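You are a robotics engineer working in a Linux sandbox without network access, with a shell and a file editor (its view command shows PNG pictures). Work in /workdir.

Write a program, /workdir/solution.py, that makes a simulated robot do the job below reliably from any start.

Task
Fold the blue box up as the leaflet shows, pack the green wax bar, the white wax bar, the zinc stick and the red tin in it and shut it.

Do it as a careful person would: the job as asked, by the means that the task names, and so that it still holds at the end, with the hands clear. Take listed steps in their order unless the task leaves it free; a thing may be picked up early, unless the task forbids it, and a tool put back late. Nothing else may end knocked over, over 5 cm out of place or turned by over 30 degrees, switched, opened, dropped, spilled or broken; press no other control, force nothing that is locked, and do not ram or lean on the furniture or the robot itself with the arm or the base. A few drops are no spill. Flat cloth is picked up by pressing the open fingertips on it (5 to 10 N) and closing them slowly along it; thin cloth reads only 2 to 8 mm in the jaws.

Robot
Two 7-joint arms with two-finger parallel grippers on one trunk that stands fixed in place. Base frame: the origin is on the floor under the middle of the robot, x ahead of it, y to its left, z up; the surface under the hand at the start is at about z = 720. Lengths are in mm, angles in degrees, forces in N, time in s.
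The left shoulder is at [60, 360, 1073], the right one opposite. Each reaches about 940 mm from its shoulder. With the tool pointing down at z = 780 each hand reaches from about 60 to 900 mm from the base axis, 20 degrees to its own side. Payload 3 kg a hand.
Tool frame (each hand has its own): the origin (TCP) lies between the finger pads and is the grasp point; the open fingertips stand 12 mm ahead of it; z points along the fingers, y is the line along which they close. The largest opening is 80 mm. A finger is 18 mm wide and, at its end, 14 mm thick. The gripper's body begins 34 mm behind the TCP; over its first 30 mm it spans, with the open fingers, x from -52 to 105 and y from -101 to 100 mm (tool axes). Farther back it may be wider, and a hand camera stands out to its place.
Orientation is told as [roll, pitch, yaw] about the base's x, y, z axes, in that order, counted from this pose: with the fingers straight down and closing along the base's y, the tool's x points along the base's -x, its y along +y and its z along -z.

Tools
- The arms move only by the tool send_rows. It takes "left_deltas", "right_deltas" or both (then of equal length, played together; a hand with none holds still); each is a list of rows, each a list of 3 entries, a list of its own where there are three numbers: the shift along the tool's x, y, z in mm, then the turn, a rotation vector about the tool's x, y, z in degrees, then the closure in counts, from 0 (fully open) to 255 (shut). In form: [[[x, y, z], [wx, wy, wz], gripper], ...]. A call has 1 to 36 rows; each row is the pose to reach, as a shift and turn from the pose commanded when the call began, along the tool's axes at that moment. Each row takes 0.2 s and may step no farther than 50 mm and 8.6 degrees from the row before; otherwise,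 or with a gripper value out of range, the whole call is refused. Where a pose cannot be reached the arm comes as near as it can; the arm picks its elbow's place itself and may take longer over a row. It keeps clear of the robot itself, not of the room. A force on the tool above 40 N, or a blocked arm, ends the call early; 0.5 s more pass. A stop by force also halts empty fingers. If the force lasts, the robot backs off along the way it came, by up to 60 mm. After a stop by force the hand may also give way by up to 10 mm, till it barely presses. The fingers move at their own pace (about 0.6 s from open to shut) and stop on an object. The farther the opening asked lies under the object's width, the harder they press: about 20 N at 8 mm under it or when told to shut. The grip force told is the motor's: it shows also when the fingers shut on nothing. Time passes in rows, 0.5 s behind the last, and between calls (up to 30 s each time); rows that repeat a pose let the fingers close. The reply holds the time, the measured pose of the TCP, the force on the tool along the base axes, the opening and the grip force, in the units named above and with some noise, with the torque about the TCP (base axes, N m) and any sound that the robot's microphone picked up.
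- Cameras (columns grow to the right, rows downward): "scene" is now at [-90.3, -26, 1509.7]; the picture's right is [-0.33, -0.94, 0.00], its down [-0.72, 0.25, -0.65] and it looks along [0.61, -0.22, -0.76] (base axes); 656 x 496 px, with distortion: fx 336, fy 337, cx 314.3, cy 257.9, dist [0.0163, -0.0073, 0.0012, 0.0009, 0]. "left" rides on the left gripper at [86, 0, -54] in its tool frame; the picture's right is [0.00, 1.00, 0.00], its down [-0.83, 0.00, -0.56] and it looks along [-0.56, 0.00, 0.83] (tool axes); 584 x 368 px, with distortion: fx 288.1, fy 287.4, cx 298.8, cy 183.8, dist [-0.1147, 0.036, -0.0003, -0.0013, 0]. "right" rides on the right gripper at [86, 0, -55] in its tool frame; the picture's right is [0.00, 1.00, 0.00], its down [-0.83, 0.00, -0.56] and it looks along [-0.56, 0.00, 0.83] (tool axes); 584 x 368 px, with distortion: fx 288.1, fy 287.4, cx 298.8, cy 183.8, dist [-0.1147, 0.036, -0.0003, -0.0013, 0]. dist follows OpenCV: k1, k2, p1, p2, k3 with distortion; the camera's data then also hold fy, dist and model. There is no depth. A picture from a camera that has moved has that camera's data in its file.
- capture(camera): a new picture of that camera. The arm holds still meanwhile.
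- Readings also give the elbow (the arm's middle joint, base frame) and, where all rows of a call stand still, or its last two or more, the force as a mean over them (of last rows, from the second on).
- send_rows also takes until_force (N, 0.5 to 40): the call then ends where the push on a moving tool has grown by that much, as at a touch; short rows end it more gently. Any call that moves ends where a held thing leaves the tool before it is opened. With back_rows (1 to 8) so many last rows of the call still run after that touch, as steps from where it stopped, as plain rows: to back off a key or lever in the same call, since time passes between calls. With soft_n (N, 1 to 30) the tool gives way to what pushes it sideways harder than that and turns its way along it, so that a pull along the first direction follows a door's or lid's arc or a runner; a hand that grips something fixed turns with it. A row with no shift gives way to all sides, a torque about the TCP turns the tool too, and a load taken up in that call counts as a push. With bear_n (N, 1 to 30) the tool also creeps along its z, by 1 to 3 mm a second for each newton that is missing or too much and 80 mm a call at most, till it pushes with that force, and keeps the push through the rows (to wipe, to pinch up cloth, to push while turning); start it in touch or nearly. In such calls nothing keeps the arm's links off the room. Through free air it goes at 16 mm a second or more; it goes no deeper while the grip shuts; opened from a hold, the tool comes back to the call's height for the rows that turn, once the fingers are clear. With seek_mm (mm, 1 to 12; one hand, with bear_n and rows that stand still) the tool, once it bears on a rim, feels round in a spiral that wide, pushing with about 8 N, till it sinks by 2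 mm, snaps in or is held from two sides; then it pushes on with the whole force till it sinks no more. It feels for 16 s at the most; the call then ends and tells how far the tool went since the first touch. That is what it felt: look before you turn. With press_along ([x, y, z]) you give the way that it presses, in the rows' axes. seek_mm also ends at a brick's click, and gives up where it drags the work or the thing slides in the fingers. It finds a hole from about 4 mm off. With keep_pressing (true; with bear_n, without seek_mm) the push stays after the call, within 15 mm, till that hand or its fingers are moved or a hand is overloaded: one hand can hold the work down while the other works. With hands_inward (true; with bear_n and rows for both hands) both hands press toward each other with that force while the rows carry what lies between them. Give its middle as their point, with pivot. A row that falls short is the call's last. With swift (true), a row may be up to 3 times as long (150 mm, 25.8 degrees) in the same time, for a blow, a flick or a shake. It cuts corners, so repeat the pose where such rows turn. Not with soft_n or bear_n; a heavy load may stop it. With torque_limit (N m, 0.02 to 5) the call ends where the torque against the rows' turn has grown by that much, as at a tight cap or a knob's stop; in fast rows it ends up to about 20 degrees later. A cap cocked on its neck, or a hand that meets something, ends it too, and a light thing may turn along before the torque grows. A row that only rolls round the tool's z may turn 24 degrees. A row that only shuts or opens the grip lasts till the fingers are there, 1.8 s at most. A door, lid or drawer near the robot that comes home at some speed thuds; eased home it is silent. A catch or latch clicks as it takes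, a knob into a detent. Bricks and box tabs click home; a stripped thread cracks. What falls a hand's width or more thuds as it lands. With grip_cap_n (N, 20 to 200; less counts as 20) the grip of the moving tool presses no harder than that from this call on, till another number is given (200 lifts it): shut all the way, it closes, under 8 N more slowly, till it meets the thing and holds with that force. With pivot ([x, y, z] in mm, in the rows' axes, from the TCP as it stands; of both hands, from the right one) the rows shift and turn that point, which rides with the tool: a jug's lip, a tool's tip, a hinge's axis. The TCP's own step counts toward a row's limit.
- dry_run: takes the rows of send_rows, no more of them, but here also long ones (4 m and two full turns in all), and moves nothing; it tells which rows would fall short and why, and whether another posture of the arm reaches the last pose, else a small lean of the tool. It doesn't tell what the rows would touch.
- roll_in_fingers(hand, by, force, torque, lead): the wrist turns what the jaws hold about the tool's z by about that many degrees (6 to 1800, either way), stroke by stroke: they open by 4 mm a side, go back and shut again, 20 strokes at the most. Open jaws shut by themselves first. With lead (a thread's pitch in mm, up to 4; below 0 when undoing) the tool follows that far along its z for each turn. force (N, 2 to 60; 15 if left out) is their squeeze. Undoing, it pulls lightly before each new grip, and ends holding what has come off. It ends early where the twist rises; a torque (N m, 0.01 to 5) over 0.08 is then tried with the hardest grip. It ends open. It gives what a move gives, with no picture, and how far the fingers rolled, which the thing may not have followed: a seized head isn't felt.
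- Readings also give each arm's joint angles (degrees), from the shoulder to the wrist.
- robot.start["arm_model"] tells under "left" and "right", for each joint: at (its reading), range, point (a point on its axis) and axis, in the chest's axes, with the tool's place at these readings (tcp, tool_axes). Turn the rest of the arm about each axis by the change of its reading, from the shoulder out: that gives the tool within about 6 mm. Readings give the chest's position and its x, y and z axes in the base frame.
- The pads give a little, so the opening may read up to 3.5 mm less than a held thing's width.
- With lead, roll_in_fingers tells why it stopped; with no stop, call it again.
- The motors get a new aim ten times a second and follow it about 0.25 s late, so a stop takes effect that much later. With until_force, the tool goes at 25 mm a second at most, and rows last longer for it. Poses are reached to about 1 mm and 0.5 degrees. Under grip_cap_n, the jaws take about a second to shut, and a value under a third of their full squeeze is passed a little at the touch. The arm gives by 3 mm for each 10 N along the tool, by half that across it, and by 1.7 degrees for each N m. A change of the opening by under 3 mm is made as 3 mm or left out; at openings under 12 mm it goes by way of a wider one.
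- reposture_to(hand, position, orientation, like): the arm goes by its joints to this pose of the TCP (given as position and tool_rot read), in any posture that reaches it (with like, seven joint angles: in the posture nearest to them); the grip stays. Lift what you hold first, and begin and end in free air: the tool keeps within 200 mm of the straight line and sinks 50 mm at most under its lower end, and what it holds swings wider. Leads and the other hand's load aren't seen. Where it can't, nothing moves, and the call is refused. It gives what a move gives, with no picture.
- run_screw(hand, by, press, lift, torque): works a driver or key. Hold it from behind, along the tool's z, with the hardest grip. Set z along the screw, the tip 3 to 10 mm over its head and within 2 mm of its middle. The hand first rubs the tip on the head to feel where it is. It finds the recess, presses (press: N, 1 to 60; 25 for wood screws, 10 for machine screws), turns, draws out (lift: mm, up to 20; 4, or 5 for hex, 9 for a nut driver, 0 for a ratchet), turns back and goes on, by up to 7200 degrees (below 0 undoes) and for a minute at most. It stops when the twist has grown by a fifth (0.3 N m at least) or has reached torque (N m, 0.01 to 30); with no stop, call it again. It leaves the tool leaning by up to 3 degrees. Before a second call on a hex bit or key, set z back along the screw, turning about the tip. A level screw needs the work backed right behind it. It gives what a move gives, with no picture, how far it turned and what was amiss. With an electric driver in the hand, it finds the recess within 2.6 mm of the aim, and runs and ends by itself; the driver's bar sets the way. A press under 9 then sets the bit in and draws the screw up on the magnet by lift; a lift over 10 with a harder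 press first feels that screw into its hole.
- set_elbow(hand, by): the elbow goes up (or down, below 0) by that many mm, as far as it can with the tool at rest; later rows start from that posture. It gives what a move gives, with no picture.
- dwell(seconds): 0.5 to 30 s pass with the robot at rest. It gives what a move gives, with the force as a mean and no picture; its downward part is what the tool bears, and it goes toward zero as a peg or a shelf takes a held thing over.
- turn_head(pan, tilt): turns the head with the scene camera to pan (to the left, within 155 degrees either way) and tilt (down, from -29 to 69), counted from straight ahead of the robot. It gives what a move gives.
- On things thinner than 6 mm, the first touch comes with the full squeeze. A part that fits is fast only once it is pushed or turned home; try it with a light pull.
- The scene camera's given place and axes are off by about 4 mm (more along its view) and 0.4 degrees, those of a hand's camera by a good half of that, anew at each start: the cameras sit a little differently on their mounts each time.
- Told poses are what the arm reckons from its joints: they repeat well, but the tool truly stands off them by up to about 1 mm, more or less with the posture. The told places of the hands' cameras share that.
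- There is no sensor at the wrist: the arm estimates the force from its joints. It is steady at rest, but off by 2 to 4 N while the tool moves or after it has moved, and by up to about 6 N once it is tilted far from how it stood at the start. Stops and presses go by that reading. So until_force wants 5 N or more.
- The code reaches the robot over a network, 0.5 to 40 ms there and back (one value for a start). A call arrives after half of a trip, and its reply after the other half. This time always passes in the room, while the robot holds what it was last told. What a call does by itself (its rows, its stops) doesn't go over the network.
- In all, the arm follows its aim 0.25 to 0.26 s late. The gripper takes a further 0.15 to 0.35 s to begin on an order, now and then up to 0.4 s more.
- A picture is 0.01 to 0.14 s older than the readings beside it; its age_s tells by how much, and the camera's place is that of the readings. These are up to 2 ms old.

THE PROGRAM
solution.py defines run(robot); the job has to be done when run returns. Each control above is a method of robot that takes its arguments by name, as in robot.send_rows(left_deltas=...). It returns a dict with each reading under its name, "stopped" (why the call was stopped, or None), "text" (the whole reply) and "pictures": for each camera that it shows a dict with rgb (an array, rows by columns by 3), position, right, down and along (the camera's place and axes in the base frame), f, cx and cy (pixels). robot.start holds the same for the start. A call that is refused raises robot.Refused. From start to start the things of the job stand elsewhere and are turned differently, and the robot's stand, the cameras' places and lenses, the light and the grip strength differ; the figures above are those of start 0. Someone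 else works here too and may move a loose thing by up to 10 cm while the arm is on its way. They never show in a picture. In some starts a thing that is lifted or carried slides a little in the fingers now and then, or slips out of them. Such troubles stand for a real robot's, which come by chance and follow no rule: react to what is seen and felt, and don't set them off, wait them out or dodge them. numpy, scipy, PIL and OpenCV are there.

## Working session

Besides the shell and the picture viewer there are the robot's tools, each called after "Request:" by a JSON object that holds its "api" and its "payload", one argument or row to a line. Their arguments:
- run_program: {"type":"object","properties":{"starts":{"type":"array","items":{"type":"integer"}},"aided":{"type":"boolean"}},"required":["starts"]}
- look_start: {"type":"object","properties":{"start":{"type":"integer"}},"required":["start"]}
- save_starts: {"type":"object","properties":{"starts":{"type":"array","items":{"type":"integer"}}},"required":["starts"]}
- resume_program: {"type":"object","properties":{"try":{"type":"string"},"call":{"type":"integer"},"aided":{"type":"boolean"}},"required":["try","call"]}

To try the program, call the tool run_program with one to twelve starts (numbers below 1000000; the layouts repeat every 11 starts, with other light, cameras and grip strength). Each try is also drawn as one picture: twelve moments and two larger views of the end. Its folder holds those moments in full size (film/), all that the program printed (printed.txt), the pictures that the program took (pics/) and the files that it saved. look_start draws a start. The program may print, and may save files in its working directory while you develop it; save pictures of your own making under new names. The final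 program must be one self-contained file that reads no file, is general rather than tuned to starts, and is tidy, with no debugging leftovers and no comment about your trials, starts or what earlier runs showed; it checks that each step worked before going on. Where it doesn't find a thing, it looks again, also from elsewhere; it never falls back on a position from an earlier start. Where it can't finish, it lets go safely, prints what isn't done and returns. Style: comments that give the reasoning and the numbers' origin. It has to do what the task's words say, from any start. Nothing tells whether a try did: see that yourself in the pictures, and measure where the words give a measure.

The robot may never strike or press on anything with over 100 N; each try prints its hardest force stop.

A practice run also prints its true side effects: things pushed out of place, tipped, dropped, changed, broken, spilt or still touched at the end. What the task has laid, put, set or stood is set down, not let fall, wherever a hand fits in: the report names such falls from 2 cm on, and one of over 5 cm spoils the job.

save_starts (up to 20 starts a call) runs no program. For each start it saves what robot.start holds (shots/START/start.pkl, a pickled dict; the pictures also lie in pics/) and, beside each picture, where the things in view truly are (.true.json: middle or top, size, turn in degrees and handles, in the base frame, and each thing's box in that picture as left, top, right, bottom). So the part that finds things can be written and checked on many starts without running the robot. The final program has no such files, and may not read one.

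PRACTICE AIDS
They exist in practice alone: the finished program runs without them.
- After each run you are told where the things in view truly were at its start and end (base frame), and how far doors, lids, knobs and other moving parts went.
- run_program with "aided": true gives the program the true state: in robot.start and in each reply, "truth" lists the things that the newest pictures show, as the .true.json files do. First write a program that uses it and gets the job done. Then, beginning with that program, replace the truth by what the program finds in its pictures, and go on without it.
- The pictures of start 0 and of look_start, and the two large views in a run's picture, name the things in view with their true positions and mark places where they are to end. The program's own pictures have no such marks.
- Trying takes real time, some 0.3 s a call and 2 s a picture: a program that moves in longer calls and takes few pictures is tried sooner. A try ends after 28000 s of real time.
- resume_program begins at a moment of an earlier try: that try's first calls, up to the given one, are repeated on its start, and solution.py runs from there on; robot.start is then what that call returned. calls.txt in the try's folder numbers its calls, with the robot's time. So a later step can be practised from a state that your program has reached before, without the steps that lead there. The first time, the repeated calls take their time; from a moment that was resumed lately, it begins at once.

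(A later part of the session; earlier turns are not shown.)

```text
truly, at the end (base frame, mm): blue box middle [546.0, -231.0, 721.0], turned -170.0 degrees; green wax bar middle [596.0, -212.0, 735.0], turned 101.0 degrees; blue box inside top [547.0, -233.0, 723.0], turned -170.0 degrees; white wax bar middle [494.0, -232.0, 735.0], turned 100.0 degrees; blue box lid middle [548.0, -238.0, 760.0], turned to 93.5 degrees (shut 90.0, open 0.0); blue box left back ear middle [626.0, -283.0, 741.0], turned to 89.3 degrees (shut 90.0, open 0.0); blue box back wall middle [559.0, -300.0, 741.0], turned to 86.7 degrees (shut 90.0, open 0.0); blue box left lid wing middle [632.0, -220.0, 746.0], turned to 93.6 degrees (shut 90.0, open 0.0); blue box left side middle [636.0, -214.0, 741.0], turned to 89.9 degrees (shut 90.0, open 0.0); blue box wall top middle [534.0, -166.0, 761.0], turned to 87.8 degrees (shut 90.0, open 0.0); blue box lid flap middle [536.0, -174.0, 745.0], turned to 85.7 degrees (shut 90.0, open 0.0); blue box right back ear middle [490.0, -309.0, 741.0], turned to 89.3 degrees (shut 90.0, open 0.0); blue box inner wall middle [535.0, -170.0, 742.0], turned to 91.1 degrees (shut 90.0, open 0.0); blue box left front ear middle [601.0, -154.0, 741.0], turned to 89.5 degrees (shut 90.0, open 0.0); blue box right lid wing middle [461.0, -252.0, 746.0], turned to 87.8 degrees (shut 90.0, open 0.0); blue box front wall middle [534.0, -163.0, 741.0], turned to 89.2 degrees (shut 90.0, open 0.0)
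truly, parts that move: blue box left side turns from 90 (shut) to 0 (open) degrees: 0 at the start, 0 to 152.3 on the way, 89.9 at the end; blue box left front ear turns from 90 (shut) to 0 (open) degrees: 0 at the start, -43.9 to 150.1 on the way, 89.5 at the end; blue box left back ear turns from 90 (shut) to 0 (open) degrees: 0 at the start, -44.5 to 157.7 on the way, 89.3 at the end; blue box right front ear turns from 90 (shut) to 0 (open) degrees: 0 at the start, -24.7 to 150.7 on the way, 89.5 at the end; blue box inner wall turns from 90 (shut) to 0 (open) degrees: 0 at the start, -0.1 to 106.6 on the way, 91.1 at the end; blue box left lid wing turns from 90 (shut) to 0 (open) degrees: 0 at the start, 0 to 159.5 on the way, 93.6 at the end; blue box wall top turns from 90 (shut) to 0 (open) degrees: -0 at the start, -0 to 98.2 on the way, 87.8 at the end; blue box front wall turns from 90 (shut) to 0 (open) degrees: -0 at the start, -0.1 to 91.6 on the way, 89.2 at the end
Getting the green wax bar out of the way: the fingers met something beside the green wax bar
The box is folded, packed and shut.

start 281: the program ran to its end; ended at 1519 s after 803 calls; force stops 0; side effects: none; picture: runs/141_start281/film.png
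truly, at the start (base frame, mm): blue box middle [588.0, -295.0, 721.0], turned -81.0 degrees; green wax bar middle [639.0, -18.0, 732.0], turned -118.0 degrees; blue box inside top [589.0, -295.0, 723.0], turned -81.0 degrees; white wax bar middle [547.0, -70.0, 732.0], turned -98.0 degrees; zinc stick middle [562.0, -560.0, 733.0], turned -168.0 degrees; red tin middle [759.0, -494.0, 731.0], turned -66.0 degrees; blue box left front ear middle [482.0, -200.0, 721.0], turned to 0.0 degrees (shut 90.0, open 0.0); blue box left side middle [570.0, -185.0, 721.0], turned to 0.0 degrees (shut 90.0, open 0.0); blue box right front ear middle [516.0, -419.0, 721.0], turned to 0.0 degrees (shut 90.0, open 0.0); blue box inner wall middle [455.0, -316.0, 721.0], turned to -0.0 degrees (shut 90.0, open 0.0); blue box left back ear middle [657.0, -172.0, 721.0], turned to 0.0 degrees (shut 90.0, open 0.0); blue box wall top middle [477.0, -313.0, 721.0], turned to -0.0 degrees (shut 90.0, open 0.0); blue box front wall middle [500.0, -309.0, 721.0], turned to -0.0 degrees (shut 90.0, open 0.0); blue box right side middle [605.0, -405.0, 721.0], turned to 0.0 degrees (shut 90.0, open 0.0); blue box left lid wing middle [744.0, -167.0, 721.0], turned to 0.0 degrees (shut 90.0, open 0.0); blue box back wall middle [675.0, -281.0, 721.0], turned to -0.0 degrees (shut 90.0, open 0.0)
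truly, at the end (base frame, mm): blue box middle [573.0, -195.0, 721.0], turned -171.0 degrees; green wax bar middle [626.0, -176.0, 735.0], turned -81.0 degrees; blue box inside top [574.0, -197.0, 723.0], turned -171.0 degrees; white wax bar middle [522.0, -193.0, 735.0], turned -81.0 degrees; red tin middle [575.0, -183.0, 734.0], turned -40.0 degrees; blue box lid middle [574.0, -202.0, 760.0], turned to 93.6 degrees (shut 90.0, open 0.0); blue box left back ear middle [652.0, -250.0, 741.0], turned to 89.2 degrees (shut 90.0, open 0.0); blue box back wall middle [584.0, -264.0, 741.0], turned to 86.8 degrees (shut 90.0, open 0.0); blue box left lid wing middle [658.0, -187.0, 746.0], turned to 97.1 degrees (shut 90.0, open 0.0); blue box left side middle [664.0, -181.0, 741.0], turned to 89.1 degrees (shut 90.0, open 0.0); blue box wall top middle [563.0, -130.0, 761.0], turned to 88.3 degrees (shut 90.0, open 0.0); blue box right back ear middle [514.0, -271.0, 741.0], turned to 89.2 degrees (shut 90.0, open 0.0); blue box lid flap middle [565.0, -138.0, 744.0], turned to 85.7 degrees (shut 90.0, open 0.0); blue box inner wall middle [564.0, -133.0, 742.0], turned to 90.7 degrees (shut 90.0, open 0.0); blue box left front ear middle [630.0, -120.0, 741.0], turned to 89.5 degrees (shut 90.0, open 0.0); blue box right lid wing middle [490.0, -212.0, 746.0], turned to 96.9 degrees (shut 90.0, open 0.0)
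truly, parts that move: blue box left front ear turns from 90 (shut) to 0 (open) degrees: 0 at the start, -46.2 to 148.2 on the way, 89.5 at the end; blue box left side turns from 90 (shut) to 0 (open) degrees: 0 at the start, 0 to 153 on the way, 89.1 at the end; blue box right front ear turns from 90 (shut) to 0 (open) degrees: 0 at the start, -15.9 to 149.9 on the way, 89.5 at the end; blue box inner wall turns from 90 (shut) to 0 (open) degrees: -0 at the start, -0.4 to 108.5 on the way, 90.7 at the end; blue box left back ear turns from 90 (shut) to 0 (open) degrees: 0 at the start, -46.7 to 157.1 on the way, 89.2 at the end; blue box wall top turns from 90 (shut) to 0 (open) degrees: -0 at the start, -0 to 98.6 on the way, 88.3 at the end; blue box front wall turns from 90 (shut) to 0 (open) degrees: -0 at the start, -0.1 to 91.7 on the way, 89.2 at the end; blue box right side turns from 90 (shut) to 0 (open) degrees: 0 at the start, 0 to 143.2 on the way, 89 at the end
Getting the white wax bar out of the way: the fingers met something beside the white wax bar
Getting the zinc stick out of the way: stopped in row 10 (right hand): the held thing left the tool; the commanded pose is now the measured one
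Getting the zinc stick out of the way: stopped in row 1 (right hand): the held thing left the tool; the commanded pose is now the measured one
The box is folded, packed and shut.

start 282: the program ran to its end; ended at 1598 s after 830 calls; force stops 0; side effects: none; picture: runs/141_start282/film.png
truly, at the start (base frame, mm): blue box middle [628.0, -283.0, 721.0], turned -91.0 degrees; green wax bar middle [508.0, -56.0, 732.0], turned -62.0 degrees; blue box inside top [629.0, -283.0, 723.0], turned -91.0 degrees; white wax bar middle [599.0, 6.0, 732.0], turned 4.0 degrees; zinc stick middle [561.0, -484.0, 733.0], turned 80.0 degrees; red tin middle [762.0, -463.0, 731.0], turned 30.0 degrees; blue box left side middle [630.0, -172.0, 721.0], turned to 0.0 degrees (shut 90.0, open 0.0); blue box left front ear middle [540.0, -171.0, 721.0], turned to 0.0 degrees (shut 90.0, open 0.0); blue box left back ear middle [718.0, -174.0, 721.0], turned to 0.0 degrees (shut 90.0, open 0.0); blue box right front ear middle [536.0, -393.0, 721.0], turned to 0.0 degrees (shut 90.0, open 0.0); blue box right side middle [626.0, -394.0, 721.0], turned to 0.0 degrees (shut 90.0, open 0.0); blue box left lid wing middle [804.0, -185.0, 721.0], turned to 0.0 degrees (shut 90.0, open 0.0); leaflet middle [950.0, 95.0, 853.0], turned -95.0 degrees; blue box wall top middle [516.0, -281.0, 721.0], turned to -0.0 degrees (shut 90.0, open 0.0); blue box inner wall middle [494.0, -281.0, 721.0], turned to 0.0 degrees (shut 90.0, open 0.0); blue box front wall middle [539.0, -282.0, 721.0], turned to -0.0 degrees (shut 90.0, open 0.0)
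truly, at the end (base frame, mm): blue box middle [544.0, -201.0, 721.0], turned -167.0 degrees; green wax bar middle [594.0, -179.0, 735.0], turned -77.0 degrees; blue box inside top [545.0, -202.0, 723.0], turned -167.0 degrees; white wax bar middle [492.0, -204.0, 735.0], turned -77.0 degrees; blue box lid middle [546.0, -208.0, 760.0], turned to 93.6 degrees (shut 90.0, open 0.0); blue box left back ear middle [627.0, -249.0, 741.0], turned to 89.2 degrees (shut 90.0, open 0.0); blue box back wall middle [561.0, -269.0, 741.0], turned to 86.8 degrees (shut 90.0, open 0.0); blue box left lid wing middle [629.0, -185.0, 746.0], turned to 95.1 degrees (shut 90.0, open 0.0); blue box left side middle [634.0, -179.0, 741.0], turned to 89.1 degrees (shut 90.0, open 0.0); blue box wall top middle [529.0, -137.0, 761.0], turned to 89.8 degrees (shut 90.0, open 0.0); blue box right back ear middle [492.0, -281.0, 741.0], turned to 89.3 degrees (shut 90.0, open 0.0); blue box lid flap middle [531.0, -145.0, 744.0], turned to 85.6 degrees (shut 90.0, open 0.0); blue box inner wall middle [530.0, -140.0, 741.0], turned to 89.2 degrees (shut 90.0, open 0.0); blue box left front ear middle [595.0, -121.0, 741.0], turned to 89.5 degrees (shut 90.0, open 0.0); blue box right lid wing middle [462.0, -225.0, 746.0], turned to 95.0 degrees (shut 90.0, open 0.0); blue box front wall middle [528.0, -133.0, 741.0], turned to 89.2 degrees (shut 90.0, open 0.0)
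truly, parts that move: blue box left side turns from 90 (shut) to 0 (open) degrees: 0 at the start, 0 to 148.4 on the way, 89.1 at the end; blue box left front ear turns from 90 (shut) to 0 (open) degrees: 0 at the start, -28.4 to 147.2 on the way, 89.5 at the end; blue box left back ear turns from 90 (shut) to 0 (open) degrees: 0 at the start, -29 to 158.4 on the way, 89.2 at the end; blue box right front ear turns from 90 (shut) to 0 (open) degrees: 0 at the start, -31.9 to 150.4 on the way, 89.5 at the end; blue box right side turns from 90 (shut) to 0 (open) degrees: 0 at the start, 0 to 149.2 on the way, 89.8 at the end; blue box left lid wing turns from 90 (shut) to 0 (open) degrees: 0 at the start, 0 to 161.3 on the way, 95.1 at the end; blue box wall top turns from 90 (shut) to 0 (open) degrees: -0 at the start, -0 to 98.6 on the way, 89.8 at the end; blue box inner wall turns from 90 (shut) to 0 (open) degrees: 0 at the start, -0.1 to 101.2 on the way, 89.2 at the end
The box is folded, packed and shut.

start 283: the program ran to its end; ended at 1222 s after 657 calls; force stops 0; side effects: none; picture: runs/141_start283/film.png
truly, at the start (base frame, mm): blue box middle [637.0, -303.0, 721.0], turned -91.0 degrees; green wax bar middle [463.0, -51.0, 732.0], turned 23.0 degrees; blue box inside top [639.0, -303.0, 723.0], turned -91.0 degrees; white wax bar middle [595.0, -18.0, 732.0], turned -58.0 degrees; zinc stick middle [639.0, -587.0, 733.0], turned 74.0 degrees; red tin middle [644.0, -488.0, 731.0], turned 134.0 degrees; blue box left front ear middle [550.0, -191.0, 721.0], turned to 0.0 degrees (shut 90.0, open 0.0); blue box left side middle [640.0, -192.0, 721.0], turned to 0.0 degrees (shut 90.0, open 0.0); blue box inner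 wall middle [503.0, -301.0, 721.0], turned to 0.0 degrees (shut 90.0, open 0.0); blue box wall top middle [526.0, -301.0, 721.0], turned to -0.0 degrees (shut 90.0, open 0.0); blue box front wall middle [548.0, -301.0, 721.0], turned to -0.0 degrees (shut 90.0, open 0.0); blue box right front ear middle [545.0, -412.0, 721.0], turned to 0.0 degrees (shut 90.0, open 0.0); blue box left back ear middle [728.0, -194.0, 721.0], turned to 0.0 degrees (shut 90.0, open 0.0); blue box right side middle [635.0, -414.0, 721.0], turned to 0.0 degrees (shut 90.0, open 0.0); leaflet middle [820.0, 121.0, 853.0], turned -78.0 degrees; blue box back wall middle [726.0, -305.0, 721.0], turned to -0.0 degrees (shut 90.0, open 0.0)
truly, at the end (base frame, mm): blue box middle [554.0, -209.0, 721.0], turned -161.0 degrees; green wax bar middle [401.0, 1.0, 732.0], turned 32.0 degrees; blue box inside top [555.0, -211.0, 723.0], turned -161.0 degrees; white wax bar middle [573.0, 48.0, 732.0], turned -52.0 degrees; zinc stick middle [500.0, 128.0, 733.0], turned 173.0 degrees; red tin middle [402.0, 110.0, 731.0], turned -159.0 degrees; blue box lid flap middle [610.0, -372.0, 863.0], turned to 60.0 degrees (shut 90.0, open 0.0); blue box lid middle [599.0, -339.0, 799.0], turned to 6.6 degrees (shut 90.0, open 0.0); blue box left lid wing middle [695.0, -308.0, 801.0], turned to 0.1 degrees (shut 90.0, open 0.0); blue box right lid wing middle [515.0, -358.0, 810.0], turned to 96.3 degrees (shut 90.0, open 0.0); blue box back wall middle [581.0, -288.0, 735.0], turned to 44.4 degrees (shut 90.0, open 0.0); blue box left back ear middle [640.0, -247.0, 741.0], turned to 94.2 degrees (shut 90.0, open 0.0); blue box right back ear middle [509.0, -293.0, 741.0], turned to 91.9 degrees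 (shut 90.0, open 0.0); blue box left side middle [641.0, -180.0, 741.0], turned to 89.9 degrees (shut 90.0, open 0.0); blue box right side middle [467.0, -239.0, 741.0], turned to 88.9 degrees (shut 90.0, open 0.0); blue box wall top middle [533.0, -147.0, 761.0], turned to 89.2 degrees (shut 90.0, open 0.0)
truly, parts that move: blue box left front ear turns from 90 (shut) to 0 (open) degrees: 0 at the start, -41.9 to 151.3 on the way, 89.5 at the end; blue box left side turns from 90 (shut) to 0 (open) degrees: 0 at the start, 0 to 151.8 on the way, 89.9 at the end; blue box inner wall turns from 90 (shut) to 0 (open) degrees: 0 at the start, -0.4 to 108.3 on the way, 89.8 at the end; blue box wall top turns from 90 (shut) to 0 (open) degrees: -0 at the start, -0 to 98.6 on the way, 89.2 at the end; blue box front wall turns from 90 (shut) to 0 (open) degrees: -0 at the start, -0.1 to 91.7 on the way, 89.2 at the end; blue box right front ear turns from 90 (shut) to 0 (open) degrees: 0 at the start, -17.1 to 148.5 on the way, 89.5 at the end; blue box left back ear turns from 90 (shut) to 0 (open) degrees: 0 at the start, -42.4 to 159.1 on the way, 94.2 at the end; blue box right side turns from 90 (shut) to 0 (open) degrees: 0 at the start, 0 to 143.8 on the way, 88.9 at the end
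Getting the left lid wing folded in: the right arm falls short
Getting the left lid wing folded in: the right arm falls short
Getting the left lid wing folded in: the right arm falls short
Getting the left lid wing folded in: the right arm falls short
Getting the left lid wing folded in: the right arm falls short
Getting the left lid wing folded in: the right arm falls short
Stopped: could not get the left lid wing folded in. Not done: fold the flap and the wings; pack the four things; shut the lid.

start 284: the program ran to its end; ended at 1409 s after 744 calls; force stops 0; side effects: none; picture: runs/141_start284/film.png
truly, at the start (base frame, mm): blue box middle [463.0, -449.0, 721.0], turned -60.0 degrees; green wax bar middle [517.0, -91.0, 732.0], turned -121.0 degrees; blue box inside top [465.0, -448.0, 723.0], turned -60.0 degrees; white wax bar middle [526.0, -208.0, 732.0], turned -75.0 degrees; zinc stick middle [601.0, -627.0, 733.0], turned 60.0 degrees; red tin middle [497.0, -765.0, 731.0], turned -70.0 degrees; blue box front wall middle [386.0, -493.0, 721.0], turned to -0.0 degrees (shut 90.0, open 0.0); blue box wall top middle [366.0, -505.0, 721.0], turned to -0.0 degrees (shut 90.0, open 0.0); blue box left front ear middle [330.0, -398.0, 721.0], turned to -0.0 degrees (shut 90.0, open 0.0); blue box inner wall middle [347.0, -516.0, 721.0], turned to -0.0 degrees (shut 90.0, open 0.0); blue box left side middle [407.0, -353.0, 721.0], turned to 0.0 degrees (shut 90.0, open 0.0); blue box back wall middle [540.0, -404.0, 721.0], turned to -0.0 degrees (shut 90.0, open 0.0); blue box right front ear middle [441.0, -590.0, 721.0], turned to 0.0 degrees (shut 90.0, open 0.0); blue box right side middle [519.0, -545.0, 721.0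], turned to 0.0 degrees (shut 90.0, open 0.0); blue box left back ear middle [484.0, -309.0, 721.0], turned to 0.0 degrees (shut 90.0, open 0.0); blue box right back ear middle [595.0, -500.0, 721.0], turned to 0.0 degrees (shut 90.0, open 0.0)
truly, at the end (base frame, mm): blue box middle [507.0, -253.0, 721.0], turned -165.0 degrees; green wax bar middle [555.0, -230.0, 735.0], turned -75.0 degrees; blue box inside top [508.0, -255.0, 723.0], turned -165.0 degrees; white wax bar middle [455.0, -259.0, 735.0], turned -75.0 degrees; zinc stick middle [521.0, -300.0, 736.0], turned 15.0 degrees; blue box lid middle [509.0, -260.0, 761.0], turned to 93.1 degrees (shut 90.0, open 0.0); blue box left back ear middle [592.0, -299.0, 741.0], turned to 89.2 degrees (shut 90.0, open 0.0); blue box back wall middle [526.0, -321.0, 741.0], turned to 86.7 degrees (shut 90.0, open 0.0); blue box left lid wing middle [591.0, -235.0, 746.0], turned to 96.0 degrees (shut 90.0, open 0.0); blue box left side middle [596.0, -229.0, 741.0], turned to 89.4 degrees (shut 90.0, open 0.0); blue box wall top middle [490.0, -190.0, 761.0], turned to 88.0 degrees (shut 90.0, open 0.0); blue box lid flap middle [492.0, -198.0, 746.0], turned to 86.0 degrees (shut 90.0, open 0.0); blue box right back ear middle [457.0, -335.0, 741.0], turned to 89.2 degrees (shut 90.0, open 0.0); blue box inner wall middle [491.0, -193.0, 742.0], turned to 91.0 degrees (shut 90.0, open 0.0); blue box right lid wing middle [425.0, -281.0, 746.0], turned to 92.4 degrees (shut 90.0, open 0.0); blue box front wall middle [489.0, -186.0, 741.0], turned to 89.2 degrees (shut 90.0, open 0.0)
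truly, parts that move: blue box front wall turns from 90 (shut) to 0 (open) degrees: -0 at the start, -0.1 to 90.8 on the way, 89.2 at the end; blue box wall top turns from 90 (shut) to 0 (open) degrees: -0 at the start, -0 to 98.5 on the way, 88 at the end; blue box left front ear turns from 90 (shut) to 0 (open) degrees: -0 at the start, -42 to 150.3 on the way, 89.5 at the end; blue box inner wall turns from 90 (shut) to 0 (open) degrees: -0 at the start, -0 to 104.5 on the way, 91 at the end; blue box left side turns from 90 (shut) to 0 (open) degrees: 0 at the start, 0 to 151.9 on the way, 89.4 at the end; blue box back wall turns from 90 (shut) to 0 (open) degrees: -0 at the start, -0.5 to 90.8 on the way, 86.7 at the end; blue box right front ear turns from 90 (shut) to 0 (open) degrees: 0 at the start, -21.9 to 151.7 on the way, 89.5 at the end; blue box right side turns from 90 (shut) to 0 (open) degrees: 0 at the start, 0 to 145.7 on the way, 88.9 at the end
Getting the zinc stick out of the way: stopped in row 29 (right hand): the held thing left the tool; the commanded pose is now the measured one
Sliding the box: stopped in row 22 (right hand): the force on the tool changed by as much as was asked; the commanded pose now lies on the row's line, as far along as the tool got
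The box is folded, packed and shut.

start 285: the program ran to its end; ended at 1097 s after 593 calls; force stops 0; side effects: none; picture: runs/141_start285/film.png
truly, at the start (base frame, mm): blue box middle [713.0, -192.0, 721.0], turned 91.0 degrees; green wax bar middle [488.0, 2.0, 732.0], turned 103.0 degrees; blue box inside top [711.0, -192.0, 723.0], turned 91.0 degrees; white wax bar middle [650.0, 38.0, 732.0], turned 30.0 degrees; zinc stick middle [650.0, -586.0, 733.0], turned 127.0 degrees; red tin middle [799.0, -470.0, 731.0], turned 125.0 degrees; blue box right lid wing middle [537.0, -92.0, 721.0], turned to 0.0 degrees (shut 90.0, open 0.0); blue box right back ear middle [624.0, -82.0, 721.0], turned to 0.0 degrees (shut 90.0, open 0.0); blue box left lid wing middle [539.0, -295.0, 721.0], turned to 0.0 degrees (shut 90.0, open 0.0); blue box lid flap middle [461.0, -194.0, 721.0], turned to 0.0 degrees (shut 90.0, open 0.0); blue box lid middle [541.0, -194.0, 721.0], turned to 0.0 degrees (shut 90.0, open 0.0); blue box right side middle [712.0, -81.0, 721.0], turned to 0.0 degrees (shut 90.0, open 0.0); blue box left back ear middle [626.0, -304.0, 721.0], turned to 0.0 degrees (shut 90.0, open 0.0); blue box back wall middle [624.0, -193.0, 721.0], turned to -0.0 degrees (shut 90.0, open 0.0)
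truly, at the end (base frame, mm): blue box middle [563.0, -217.0, 721.0], turned -164.0 degrees; green wax bar middle [574.0, 100.0, 732.0], turned 101.0 degrees; blue box inside top [563.0, -218.0, 723.0], turned -164.0 degrees; white wax bar middle [650.0, 38.0, 732.0], turned 30.0 degrees; zinc stick middle [439.0, 91.0, 733.0], turned -162.0 degrees; red tin middle [447.0, -17.0, 731.0], turned 175.0 degrees; blue box lid flap middle [611.0, -380.0, 864.0], turned to 58.6 degrees (shut 90.0, open 0.0); blue box lid middle [601.0, -348.0, 799.0], turned to 8.0 degrees (shut 90.0, open 0.0); blue box left lid wing middle [699.0, -321.0, 801.0], turned to 0.1 degrees (shut 90.0, open 0.0); blue box right lid wing middle [516.0, -362.0, 810.0], turned to 95.0 degrees (shut 90.0, open 0.0); blue box back wall middle [586.0, -297.0, 735.0], turned to 44.2 degrees (shut 90.0, open 0.0); blue box left back ear middle [647.0, -259.0, 741.0], turned to 93.3 degrees (shut 90.0, open 0.0); blue box right back ear middle [514.0, -299.0, 741.0], turned to 91.3 degrees (shut 90.0, open 0.0); blue box left side middle [651.0, -191.0, 741.0], turned to 89.7 degrees (shut 90.0, open 0.0); blue box right side middle [475.0, -242.0, 741.0], turned to 88.8 degrees (shut 90.0, open 0.0); blue box wall top middle [544.0, -153.0, 761.0], turned to 87.0 degrees (shut 90.0, open 0.0)
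truly, parts that move: blue box right lid wing turns from 90 (shut) to 0 (open) degrees: 0 at the start, 0 to 160.3 on the way, 95 at the end; blue box right back ear turns from 90 (shut) to 0 (open) degrees: 0 at the start, -25.1 to 154.7 on the way, 91.3 at the end; blue box left lid wing turns from 90 (shut) to 0 (open) degrees: 0 at the start, 0 to 0.1 on the way, 0.1 at the end; blue box lid flap turns from 90 (shut) to 0 (open) degrees: 0 at the start, 0 to 101.2 on the way, 58.6 at the end; blue box lid turns from 90 (shut) to 0 (open) degrees: 0 at the start, 0 to 24 on the way, 8 at the end; blue box right side turns from 90 (shut) to 0 (open) degrees: 0 at the start, 0 to 146.7 on the way, 88.8 at the end; blue box left back ear turns from 90 (shut) to 0 (open) degrees: 0 at the start, -39.5 to 158 on the way, 93.3 at the end; blue box back wall turns from 90 (shut) to 0 (open) degrees: -0 at the start, -0.5 to 90.8 on the way, 44.2 at the end
Getting the green wax bar out of the way: the jaws did not get the green wax bar
Getting the left lid wing folded in: the right arm falls short
Getting the left lid wing folded in: the right arm falls short
Getting the left lid wing folded in: the right arm falls short
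Getting the left lid wing folded in: the right arm falls short
Getting the left lid wing folded in: the right arm falls short
Getting the left lid wing folded in: the right arm falls short
Stopped: could not get the left lid wing folded in. Not done: fold the flap and the wings; pack the four things; shut the lid.
```

```bash
cd /workdir && for s in 275; do echo "=== $s"; sed -n '/##### raise the back/,$p' runs/141_start$s/log.txt | cut -c1-200 | head -42; done; for s in 283 285; do echo "=== $s"; sed -n '/##### raise the back/,$p' runs/141_start$s/log.txt | grep -v "^    sq" | cut -c1-260 | head -42; done
```

```text
=== 275
##### raise the back wall call 404 t785
look 406 a0.98 Sr90 fl11 | 
== the back wall raised t787
    bite 413 r -0 227 14 F 1 5 27 w74 [550 -214 -167]
    lifted 0 417 r -0 220 23 F 2 5 26 w67  fl9
look 425 a0.99 | [547 -213 -167]
== the back wall raised t825
    bite 432 r -1 226 14 F 2 5 27 w74 [547 -210 -167]
    lifted 0 436 r -1 220 23 F -1 8 24 w69  fl48
look 444 a0.99 fl20 | [544 -209 -168] fl25
== the back wall raised t866
    bite 452 r -1 226 14 F 2 7 28 w73 
    lifted 0 456 r -1 220 23 F 2 8 26 w67  fl56
look 464 a0.99 fl26 | [542 -206 -168] fl31
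== the back wall raised t906
    bite 472 r -1 228 14 F -1 3 26 w68  fl35
    lifted 0 476 r -0 222 23 F -2 8 23 w64  fl58
look 484 a0.99 | [539 -203 -169] fl32
== the back wall raised t942
    bite 493 r -1 228 14 F 3 4 28 w68  fl35
    lifted 0 497 r -1 221 23 F 0 8 25 w64  fl59
look 505 a0.99 | [537 -202 -169] fl33
== the back wall raised t980
    bite 513 r -0 228 14 F 1 4 28 w67  fl36
    lifted 0 517 r -0 221 23 F 2 8 26 w63  fl59
look 525 a0.99 fl30 | [533 -199 -169] fl33
== the back wall raised t1016
    bite 534 r -1 228 14 F 2 5 29 w68  fl35
    lifted 0 538 r -1 222 23 F -0 7 25 w64  fl59
look 546 a0.98 | [530 -197 -169] fl33
== the back wall raised t1054
    bite 554 r -1 228 14 F 1 5 28 w69  fl36
    lifted 0 558 r -1 221 23 F -1 10 25 w64  fl61
look 566 a0.98 | [528 -194 -170] fl34
== the back wall raised t1089
== the box to where both arms reach it t1089
green 569 0.81 UPSET 2.43 1.78 1.35 0.84 0.58 [75. 48. 24.] (732.0, 0) (-99 -209)
== the green wax bar out of the way t1096
carry green wax bar  [75. 48. 24.] 0 48.0 22 [501.  29. 720.]
grip 46.9 18.0
set green wax bar short 0.3 46.9
green 583 0.80 UPSET 2.35 1.78 1.19 0.66 0.43 [75. 48. 24.] (732.0, 0) (-11 -224)
=== 283
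##### raise the back wall call 348 t656
look 350 a0.99 ERR[ 2.3 -1.6 -0.2] fl11 | 
== the back wall raised t659
    bite 358 r -0 226 14 F -1 6 27 w74 
    lifted 1 362 r -0 220 24 F -1 6 25 w70  fl37
look 370 a0.98 fl17 | [542 -206 -165] fl17
== the back wall raised t698
    lifted 382 r -0 244 62 F 0 2 -3 w50  B10 L11 fl43
    raised 385 r -1 82 56 F -1 7 -2 w50  BEr94 B91
look 393 a0.95 B47 L3 fl31 |  BEr92 B45 L7 fl29
##### fold the flap and the wings call 393 t746
look 395 a0.94 F85 | 
== the lid flap folded in t747
    wall top 401 l -0 -69 57 F 1 -1 22 w80 
    pinched 406 r -0 179 152 F -0 0 2 w3 
    turned 408 r -1 188 113 F 0 -3 2 w3 [543 -208 -165] fl101
    left 411 r 1 151 196 F 1 -1 -2 w30  fl59
look 418 a0.94 fl43 | 
== the lid flap folded in t793
    wall top 424 l 0 -70 57 F 1 -2 23 w80 
    pinched 429 r -0 181 150 F -3 3 0 w2  fl45
    turned 431 r -0 192 108 F -3 -1 -2 w2  L5 fl103
    left 434 r 0 158 193 F -2 0 -1 w30  fl60
look 441 a0.87 F88 B42 fl61 |  B40
look 443 a0.90 Wr-6 | 
== the right lid wing folded in t840
    pinched 455 r 115 173 104 F -1 1 1 w2 
    turned 457 r 95 154 122 F -1 -1 -1 w2  Wr71
    left 460 r 123 181 160 F -3 -2 -1 w30  Wr40
look 467 a0.94 Wr43 | 
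== the right lid wing folded in t890
    straddled 478 r 91 167 125 F 0 2 -1 w80  B48
    pushed 485 r 42 162 128 F 4 -1 -0 w80 [546 -209 -164] L10 Wr104
   ! 491 row 4 (right): the held thing left the tool
    left 503 r 99 234 152 F 0 -1 -2 w62  B45
look 510 a0.94 B47 Wr83 |  L7 Wr79
== the right lid wing folded in t973
    straddled 521 r 92 155 133 F 1 -2 0 w80  B53
    pushed 528 r 42 150 135 F 4 -2 -0 w80  Wr115
    left 544 r 99 220 166 F 0 -3 -0 w62  B45
look 551 a0.95 Wr101 |  Wr96
look 553 a0.94 Wl-3 | 
=== 285
##### raise the back wall call 347 t652
look 349 a0.98 fl10 | 
== the back wall raised t655
    bite 357 r 0 227 14 F -0 7 27 w74 [562 -212 -165]
    lifted 1 361 r -0 221 23 F -0 8 24 w70  fl37
look 369 a0.98 fl14 | [560 -211 -165] fl18
== the back wall raised t694
    lifted 381 r 0 244 62 F -0 4 0 w50  B9 L10 fl43
    raised 384 r 1 81 56 F 0 6 1 w50  B91
look 392 a0.97 B47 L3 fl28 |  B44 L6 fl29
##### fold the flap and the wings call 392 t742
look 394 a0.96 | 
== the lid flap folded in t743
    wall top 401 l -0 -71 55 F 1 -2 24 w80 
    pinched 406 r -0 182 150 F 0 0 0 w3 
    turned 408 r -0 189 111 F -0 -2 0 w3  fl101
    left 411 r 0 153 195 F -1 1 -2 w30  fl59
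look 418 a0.97 fl58 | 
look 420 a0.98 Wr-6 | 
== the right lid wing folded in t792
    pinched 433 r 114 168 109 F 0 2 2 w2 
    turned 435 r 95 149 126 F -0 1 3 w2  Wr72
    left 438 r 122 173 164 F -2 0 1 w30  Wr40
look 445 a0.97 Wr43 |  L3
== the right lid wing folded in t846
    straddled 456 r 91 161 130 F -2 -0 -1 w80  B51
    pushed 463 r 42 155 132 F 2 0 -2 w80  L6 Wr116
    left 479 r 99 227 159 F -2 -1 -1 w62 [560 -214 -163] B45
look 486 a0.96 Sr91 Wr101 |  Wr95
look 488 a0.95 F83 B50 Wl-5 | 
== the left lid wing folded in t926
   ! 498 right out of reach, approached as far as the arm can: row 6 (row 6: the arm is stretched; short by 9.0 mm and 3.0 degrees)
MISHAP the right arm falls short | fly < pinch_and_turn < start_wing < wing < settle_and_act
look 505 a0.80 Wr97 fl49 | 
== the left lid wing folded in t954
   ! 515 right out of reach, approached as far as the arm can: row 6 (row 6: the arm is stretched; short by 10.0 mm and 3.0 degrees)
MISHAP the right arm falls short | fly < pinch_and_turn < start_wing < wing < settle_and_act
look 522 a0.82 Wl-9 Wr100 | 
== the left lid wing folded in t981
   ! 532 right out of reach, approached as far as the arm can: row 6 (row 6: the arm is stretched; short by 9.0 mm and 3.0 degrees)
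MISHAP the right arm falls short | fly < pinch_and_turn < start_wing < wing < settle_and_act
look 539 a0.70 Wr97 | [562 -216 -164]
```

```bash
cd /workdir && for s in 276 277 278 279 280 281 282 284; do echo "=== $s"; grep "^station" runs/141_start$s/log.txt | cut -c1-150;  sed -n '/##### raise the back/,/##### pack/p' runs/141_start$s/log.txt | grep -v "^    sq[0-9]\|^==\|pinched\|wall top\|bite\|held thing\|^#####\|straddled" | cut -c1-150 | sed 's/ r [-0-9]* [-0-9]* [-0-9]* F/ F/; s/^ *//' | tr '\n' ';' | cut -c1-2300; echo; done
```

```text
=== 276
station [[510.0, -240.0, 182.0], [510.0, -130.0, 182.0], [515.0, -250.0, 194.0], [515.0, -240.0, 185.0], [520.0, -240.0, 194.0]] bias [ 0.5  1.1 -2.8]
look 432 a0.98 fl11 | ;lifted 1 443 F -0 5 26 w70  fl36;look 451 a0.96 fl15 |  fl16;lifted 463 F 1 3 -1 w50  B10 L10 fl44;raised 466 F 2 4 1 w50  B91;look 474 a0.90 B47 L3 fl28 | [513 -238 -175] B44 L5 fl29;look 476 a0.91 ERR[ 1.  -2.1  0.3] | ;turned 489 F -4 -1 2 w3  fl102;left 492 F -2 -0 -2 w30  fl59;look 499 a0.82 fl59 | ;look 501 a0.96 Wr-7 | ;towed 507 F -1 1 -1 w9 [520 -240 -166];look 512 a0.89 | ;turned 527 F 1 1 -2 w2  Wr71;left 530 F -1 1 -2 w30  Wr40;look 537 a0.93 Wr41 | ;pushed 554 F 5 -0 0 w80 [523 -241 -165] L8 Wr106;squeezed 573 F 1 3 3 w13 ;left 578 F -1 -1 -1 w62  B45;look 585 a0.80 Wr99 fl53 | [522 -239 -164] L5 Wr94;look 587 a0.95 Wl-3 | ;towed 593 F -1 1 -1 w9 [515 -241 -175];look 598 a0.87 Wr95 fl61 | ;turned 613 F -3 2 -0 w2  Wl71;left 616 F -0 0 -1 w30  Wl40;look 623 a0.93 Wl38 Wr98 fl57 | ;pushed 641 F -4 1 -1 w80  Wl115;squeezed 656 F -3 0 2 w14 ;left 661 F 0 -1 -2 w62  B45;look 668 a0.80 Wl99 fl61 |  Wl94;

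=== 277
station [[540.0, -200.0, 194.0]] bias [ 0.5 -0.  -2.2] head error [ -4.4 -13.    0. ]
look 379 a0.99 fl11 | ;lifted 1 391 F 1 7 25 w71  fl36;look 399 a0.98 fl14 | [535 -205 -165] fl17;lifted 411 F 1 3 -2 w50  B11 L10 fl42;raised 414 F 1 8 0 w50  BEl101 BEr101 B91;look 422 a0.97 B44 fl30 |  BEl93 BEr92 B44 L3 fl30;look 424 a0.97 | ;turned 437 F -1 1 4 w3  fl102;left 440 F 0 -0 0 w30  fl59;look 447 a0.88 fl59 | ;look 449 a0.97 Wr-4 | ;turned 463 F 2 3 -0 w2  Wr72;left 466 F 1 1 -0 w30  Wr40;look 473 a0.97 Wr42 | ;pushed 490 F 5 -1 -2 w80 [537 -207 -164] B47 L6 Wr110;squeezed 501 F 1 1 0 w14 ;left 506 F -0 -0 -3 w62  B45;look 513 a0.98 Wr98 |  Wr95;look 515 a0.97 | ;turned 530 F 0 2 -1 w2  Wl71;left 533 F 1 0 -1 w30  Wl40;look 540 a0.97 Wl37 | [535 -206 -165];pushed 558 F -4 -0 0 w80 [534 -209 -166] B48 L6 Wl103;squeezed 573 F -3 1 0 w14 ;left 578 F 0 0 -1 w62  B45;look 585 a0.97 Wl94 |  Wl90;

=== 278
station [[530.0, -230.0, 194.0], [540.0, -220.0, 194.0]] bias [ 1.6  0.  -3.8] head error [-8.1 -4.3  0. ]
look 433 a0.99 fl10 | ;lifted 0 445 F 1 4 25 w66  fl10;look 453 a0.99 | [539 -224 -166];lifted 0 465 F -1 6 24 w68  fl49;look 473 a0.99 fl21 |  fl26;lifted 0 485 F -1 7 25 w66  fl60;look 493 a1.00 fl31 | [534 -217 -166] fl33;lifted 0 505 F 0 7 25 w63  fl53;look 513 a0.99 |  fl33;lifted 0 525 F -1 6 26 w63  fl55;look 533 a0.99 | [529 -209 -167] fl33;lifted 1 544 F -2 6 26 w70  fl51;look 552 a0.99 | [528 -206 -167] fl33;towed 558 F 0 -1 -0 w2 [530 -228 -166];look 563 a0.96 ERR[ 0.9 -2.9 -0.1] | ;lifted 575 F -0 3 0 w50  B10 L10 fl44;raised 578 F 1 6 1 w50  B91;look 586 a0.95 ERR[ 1.9 -2.3 -0.1] B48 L3 fl36 |  B45 L7 fl33;look 588 a0.95 ERR[ 2.  -2.3 -0.1] | ;turned 601 F -2 -4 0 w3 [531 -230 -166] fl101;left 604 F -1 -1 0 w30  fl58;look 611 a0.94 ERR[ 1.  -3.1 -0.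 ] fl57 | ;look 613 a0.97 ERR[ 0.1 -2.8 -0.2] Wr-5 | ;turned 628 F -1 -0 -0 w2  Wr71;left 631 F 1 1 1 w30  Wr40;look 638 a0.95 Wr43 | ;pushed 656 F 4 0 -0 w80 [534 -232 -165] B48 L10 Wr106;squeezed 669 F 3 1 3 w14 ;left 674 F -1 0 0 w62  B45;look 681 a0.96 Wr96 |  L7 Wr90;look 683 a0.96 Wl-4 | ;turned 698 F -1 0 -1 w2  B49 Wl72;left 701 F 1 1 -1 w31  B45 Wl40;look 708 a0.96 ERR[ 0.1 -2.  -0.2] Wl40 |  L4;pushed 726 F -5 -2 1 w80 [535 -231 -164] B48 L9 Wl112;squeezed 737 F -3 1 3 w13 ;left 742 F -1 -0 1 w62  B45;look 749 a0.95 ERR[ 1.8 -3.1 -0.5] Wl101 |  Wl95;

=== 279
station [[475.0, -210.0, 176.0], [500.0, -130.0, 176.0], [535.0, -190.0, 194.0]] bias [-4.   0.9  0.9] head error [-7.8  2.3  0. ]
zinc  363 0.73 (30 524);carry zinc stick  [70. 27. 26.] 0 27.0 22 [645.  65. 720.];grip 26.0 19.7;set zinc stick short 1.0 26.0;zinc  378 0.70 (-166 -225);look 380 a0.95 | ;look 383 a0.99 fl11 | ;lifted 1 394 F 1 8 26 w70  fl36;look 402 a0.99 fl16 | [536 -189 -166] fl17;lifted 414 F 1 3 -0 w50  B10 L11 fl43;raised 417 F 0 7 1 w50  BEl97 BEr97 B91;look 425 a0.98 B46 fl31 |  BEl92 BEr93 B44 L5 fl28;look 427 a0.98 | ;turned 440 F 4 0 3 w3  fl101;left 443 F 2 1 0 w30  fl59;look 450 a0.98 fl58 | ;look 452 a0.99 Sr90 Wr-4 | ;turned 466 F 2 -1 0 w2 [536 -191 -166] Wr72;left 469 F 2 -2 1 w30  Wr40;look 476 a0.99 Wr41 | ;pushed 494 F 5 -2 2 w80 [539 -190 -164] B46 L10 Wr100;squeezed 511 F -0 -2 1 w14 ;left 516 F -2 -2 -0 w62 ;look 523 a0.96 L3 Wr56 |  L7 Wr54;look 525 a0.95 | ;towed 531 F 2 -2 1 w9 [534 -191 -166] B44;look 536 a0.95 | ;pushed 554 F 5 -1 1 w80 [538 -192 -164] B46 L11 Wr103;squeezed 571 F 2 -1 -1 w14  B46 Wr84;left 576 F -0 -2 -2 w62  Wr48;look 583 a0.93 Wr49 | ;look 585 a0.94 F84 B49 Wr46 | ;towed 591 F 2 -2 1 w9 [534 -191 -166];look 596 a0.93 Wr49 | ;pushed 614 F 3 -2 -1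 w80 [536 -192 -165] B47 Wr109;squeezed 625 F 2 0 2 w14 ;left 630 F 1 -2 -0 w62  B45;look 637 a0.97 Wr98 |  Wr94;look 639 a0.97 Wl-5 | ;towed 645 F 2 -0 1 w9 [500 -131 176] I94;look 650 a0.92 Wr94 |  T85;turned 664 F -3 0 0 w2  Wl72;left 667 F -1 -1 -0 w30  Wl40;look 674 a0.98 Wl34 |  L6;pushed 691 F -4 -1 2 w80  L10 Wl108;squeezed 704 F 1 0 -2 w13 ;left 709 F -0 -2 -2 w62  B45;look 716 a0.98 Wl99 |  Wl95;red t 719 0.39 (25 563);carry red tin  [48. 48. 22.] 0 48.0 22 [393.  20. 720.];grip 46.3 20.0;set red tin short 0.1 46.3;red t 735 0.38 (116 -143);look 737 a0.95 fl61 | ;towed 743 F 1 -1 -0 w9 [534 -191 -166];look 748 a0.96 | ;

=== 280
station [[550.0, -230.0, 191.0], [560.0, -220.0, 188.0]] bias [ 2.8  2.7 -2.3] head error [-9.   1.8  0. ]
look 356 a1.00 fl11 | ;lifted 1 368 F 0 7 25 w70  fl36;look 376 a0.99 fl14 | [553 -223 -173] fl17;lifted 388 F -2 1 2 w50  B10 L11 fl43;raised 391 F -2 8 1 w50  BEl100 BEr100 B91;look 399 a0.98 B44 fl29 |  BEl93 BEr94 B44 L3 fl28;look 401 a0.98 | ;turned 414 F -3 -0 -1 w3  fl102;left 417 F -2 -2 -2 w30  fl59;look 424 a0.98 fl57 | ;look 426 a0.99 Sr90 Wr-5 | ;turned 441 F -1 2 -0 w2  Wr71;left 444 F -2 2 -0 w30  Wr40;look 451 a0.98 Wr42 | ;pushed 469 F 6 -1 1 w80 [559 -224 -170] L9 Wr93;squeezed 482 F 1 4 6 w31 ;left 487 F -2 0 -1 w62 ;look 494 a0.92 ERR[-0.1 -2.4  0.3] B53 L3 Wr54 |  Wr52;pushed 511 F 5 -2 -2 w80 [565 -222 -166] B50 L15 Wr104;squeezed 526 F 1 -3 -3 w15 ;left 531 F 1 -1 -2 w62  B46;look 538 a0.93 Wr92 |  Wr88;look 540 a0.96 Wl-6 | ;towed 546 F -1 -1 -2 w9 [551 -231 -169];look 551 a0.88 Wr88 fl61 | ;turned 565 F -6 1 -0 w2  Wl72;left 568 F -1 -1 -2 w30  Wl40;look 575 a0.83 B49 Wl29 fl65 |  L8;pushed 592 F -5 3 0 w80 [550 -233 -170] L13 Wl110;squeezed 605 F -2 2 -2 w14 ;left 610 F -1 2 -1 w62  B46;look 617 a0.95 Wl81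 fl60 |  Wl74;pushed 635 F -3 -0 0 w80  L12 Wl118;squeezed 646 F -0 3 -1 w14 ;left 651 F 1 -0 -2 w62  B46;look 658 a0.96 Wl100 Wr92 | [546 -231 -170] Wl94;

=== 281
station [[565.0, -200.0, 188.0]] bias [-0.6  1.6  2. ] head error [-17.6   2.1   0. ]
look 427 a0.99 fl10 | ;lifted 1 439 F -1 7 24 w70  fl36;look 447 a0.98 fl16 | [561 -200 -171] fl17;lifted 459 F -1 3 -1 w50  B11 L10 fl43;raised 462 F 0 6 2 w50  B91 L14;look 470 a0.66 B54 L4 fl105 |  B45 fl28;look 472 a0.77 fl24 | ;turned 485 F 3 0 0 w2  fl100;left 488 F 2 2 1 w31  fl58;look 495 a0.84 fl59 | ;look 497 a0.86 Wr-6 | ;turned 511 F 3 1 1 w2  B48 Wr72;left 514 F 0 0 -2 w31 [563 -200 -171] B45 Wr41;look 521 a0.75 B49 Wr30 fl64 |  L9;pushed 538 F 5 2 0 w80  L14 Wr118;squeezed 549 F 1 3 3 w14 ;left 554 F 0 1 -2 w63 [565 -202 -170] B46;look 561 a0.65 B52 Wr78 fl70 |  L13 Wr75;pushed 578 F 1 -2 2 w80  Wr116;squeezed 589 F 1 1 5 w13 ;left 594 F -0 -2 1 w62  B46;look 601 a0.75 Wr98 |  L13 Wr97;look 603 a0.76 Wl-4 fl67 | ;turned 618 F -3 4 0 w2  B51 Wl72;left 621 F -0 0 0 w31  B45 Wl41;look 628 a0.78 B49 Wl49 |  L9;pushed 645 F -3 0 1 w80 [566 -204 -170] L13 Wl118;squeezed 664 F -0 1 3 w13 ;left 669 F 0 -0 -0 w62  B46;look 676 a0.81 B53 Wl105 |  Wl97;

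=== 282
station [[550.0, -210.0, 194.0]] bias [ 1.1  1.9 -3. ] head error [-15.2  -3.7   0. ]
look 461 a1.00 fl10 | ;lifted 0 473 F -0 10 24 w65 [547 -205 -165];look 481 a0.99 | [544 -202 -166];lifted 1 493 F 1 9 26 w70  fl37;look 501 a1.00 fl16 | [541 -198 -166] fl18;lifted 513 F -1 -0 -1 w50  B10 L10 fl44;raised 516 F -1 4 0 w50  BEl98 BEr98 B91;look 524 a0.96 B47 L3 fl30 |  BEl94 BEr92 B45 L5 fl29;look 526 a0.97 | ;turned 540 F -1 -0 1 w2  fl102;left 543 F 1 0 -1 w30  fl59;look 550 a0.81 fl65 | ;look 552 a0.97 Sr92 Wr-8 fl59 | ;turned 566 F 1 -1 -1 w2  Wr71;left 569 F 1 1 -1 w30  Wr40;look 576 a0.98 Wr43 |  L3;pushed 594 F 4 1 0 w80  L6 Wr115;squeezed 605 F 2 4 2 w13 ;left 610 F -1 1 -1 w62  B45;look 617 a0.96 Wr100 |  Wr95;look 619 a0.95 | ;turned 634 F -3 1 -4 w3  B50 Wl72;left 637 F -0 1 -2 w30  B45 Wl41;look 644 a0.98 Wl40 |  L2;pushed 662 F -6 1 -0 w80  L5 Wl120;squeezed 673 F -0 3 2 w13 ;left 678 F -1 0 -1 w62 [544 -203 -168] B45;look 685 a0.98 Wl99 |  Wl96;white 688 0.57 (-100 -189);carry white wax bar  [75. 48. 24.] 0 48.0 22 [645.  20. 720.];grip 47.0 18.6;set white wax bar short 0.1 47.0;white 702 0.57 (-150 -193);look 704 a0.96 Wr95 fl62 | ;

=== 284
station [[475.0, -250.0, 176.0], [505.0, -250.0, 194.0], [510.0, -130.0, 179.0]] bias [-3.4 -1.   1.9] head error [-10.5   5.9   0. ]
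red t 394 0.29 (127 492);carry red tin  [48. 48. 22.] 0 48.0 22 [456. -52. 720.];grip 46.4 18.2;! 403 row 11 (right): the force changed;set red tin short 1.9 46.1;red t 409 0.31 (-1 -209);look 411 a0.96 ERR[ 0.1 -2.5 -0.5] | ;look 414 a0.97 Sr90 fl11 | ;lifted 1 425 F 1 8 26 w70  fl36;look 433 a0.99 fl16 | [503 -251 -167] fl17;lifted 445 F -0 3 -1 w50  B11 L11 fl43;raised 448 F 0 8 1 w50  B91 L13;look 456 a0.95 B48 L3 fl33 |  B45 L7 fl29;look 458 a0.95 | ;turned 471 F 3 -2 2 w3 [504 -253 -166] fl100;left 474 F 1 1 1 w30  fl58;look 481 a0.94 fl57 | ;look 483 a0.96 Wr-7 | ;turned 497 F -1 -0 -1 w2 [505 -255 -167] Wr71;left 500 F -1 -0 -0 w30  B45 Wr40;look 507 a0.95 Wr42 |  L4;pushed 524 F 5 -1 0 w80 [507 -255 -165] L11 Wr105;squeezed 537 F 2 0 2 w14 ;left 542 F 1 -0 -1 w62  B45;look 549 a0.95 Wr99 |  L7 Wr93;look 551 a0.95 ERR[ 0.2 -2.3 -0.4] Wl-4 | ;turned 566 F -4 1 -0 w2  B50 Wl72;left 569 F -1 0 1 w30  B45 Wl40;look 576 a0.84 Wl37 |  L4;pushed 594 F -3 -0 2 w80  L9 Wl115;squeezed 605 F -0 0 1 w13 ;left 610 F 0 -1 -1 w62 [506 -255 -165] B45;look 617 a0.94 Wl100 |  Wl96;
```

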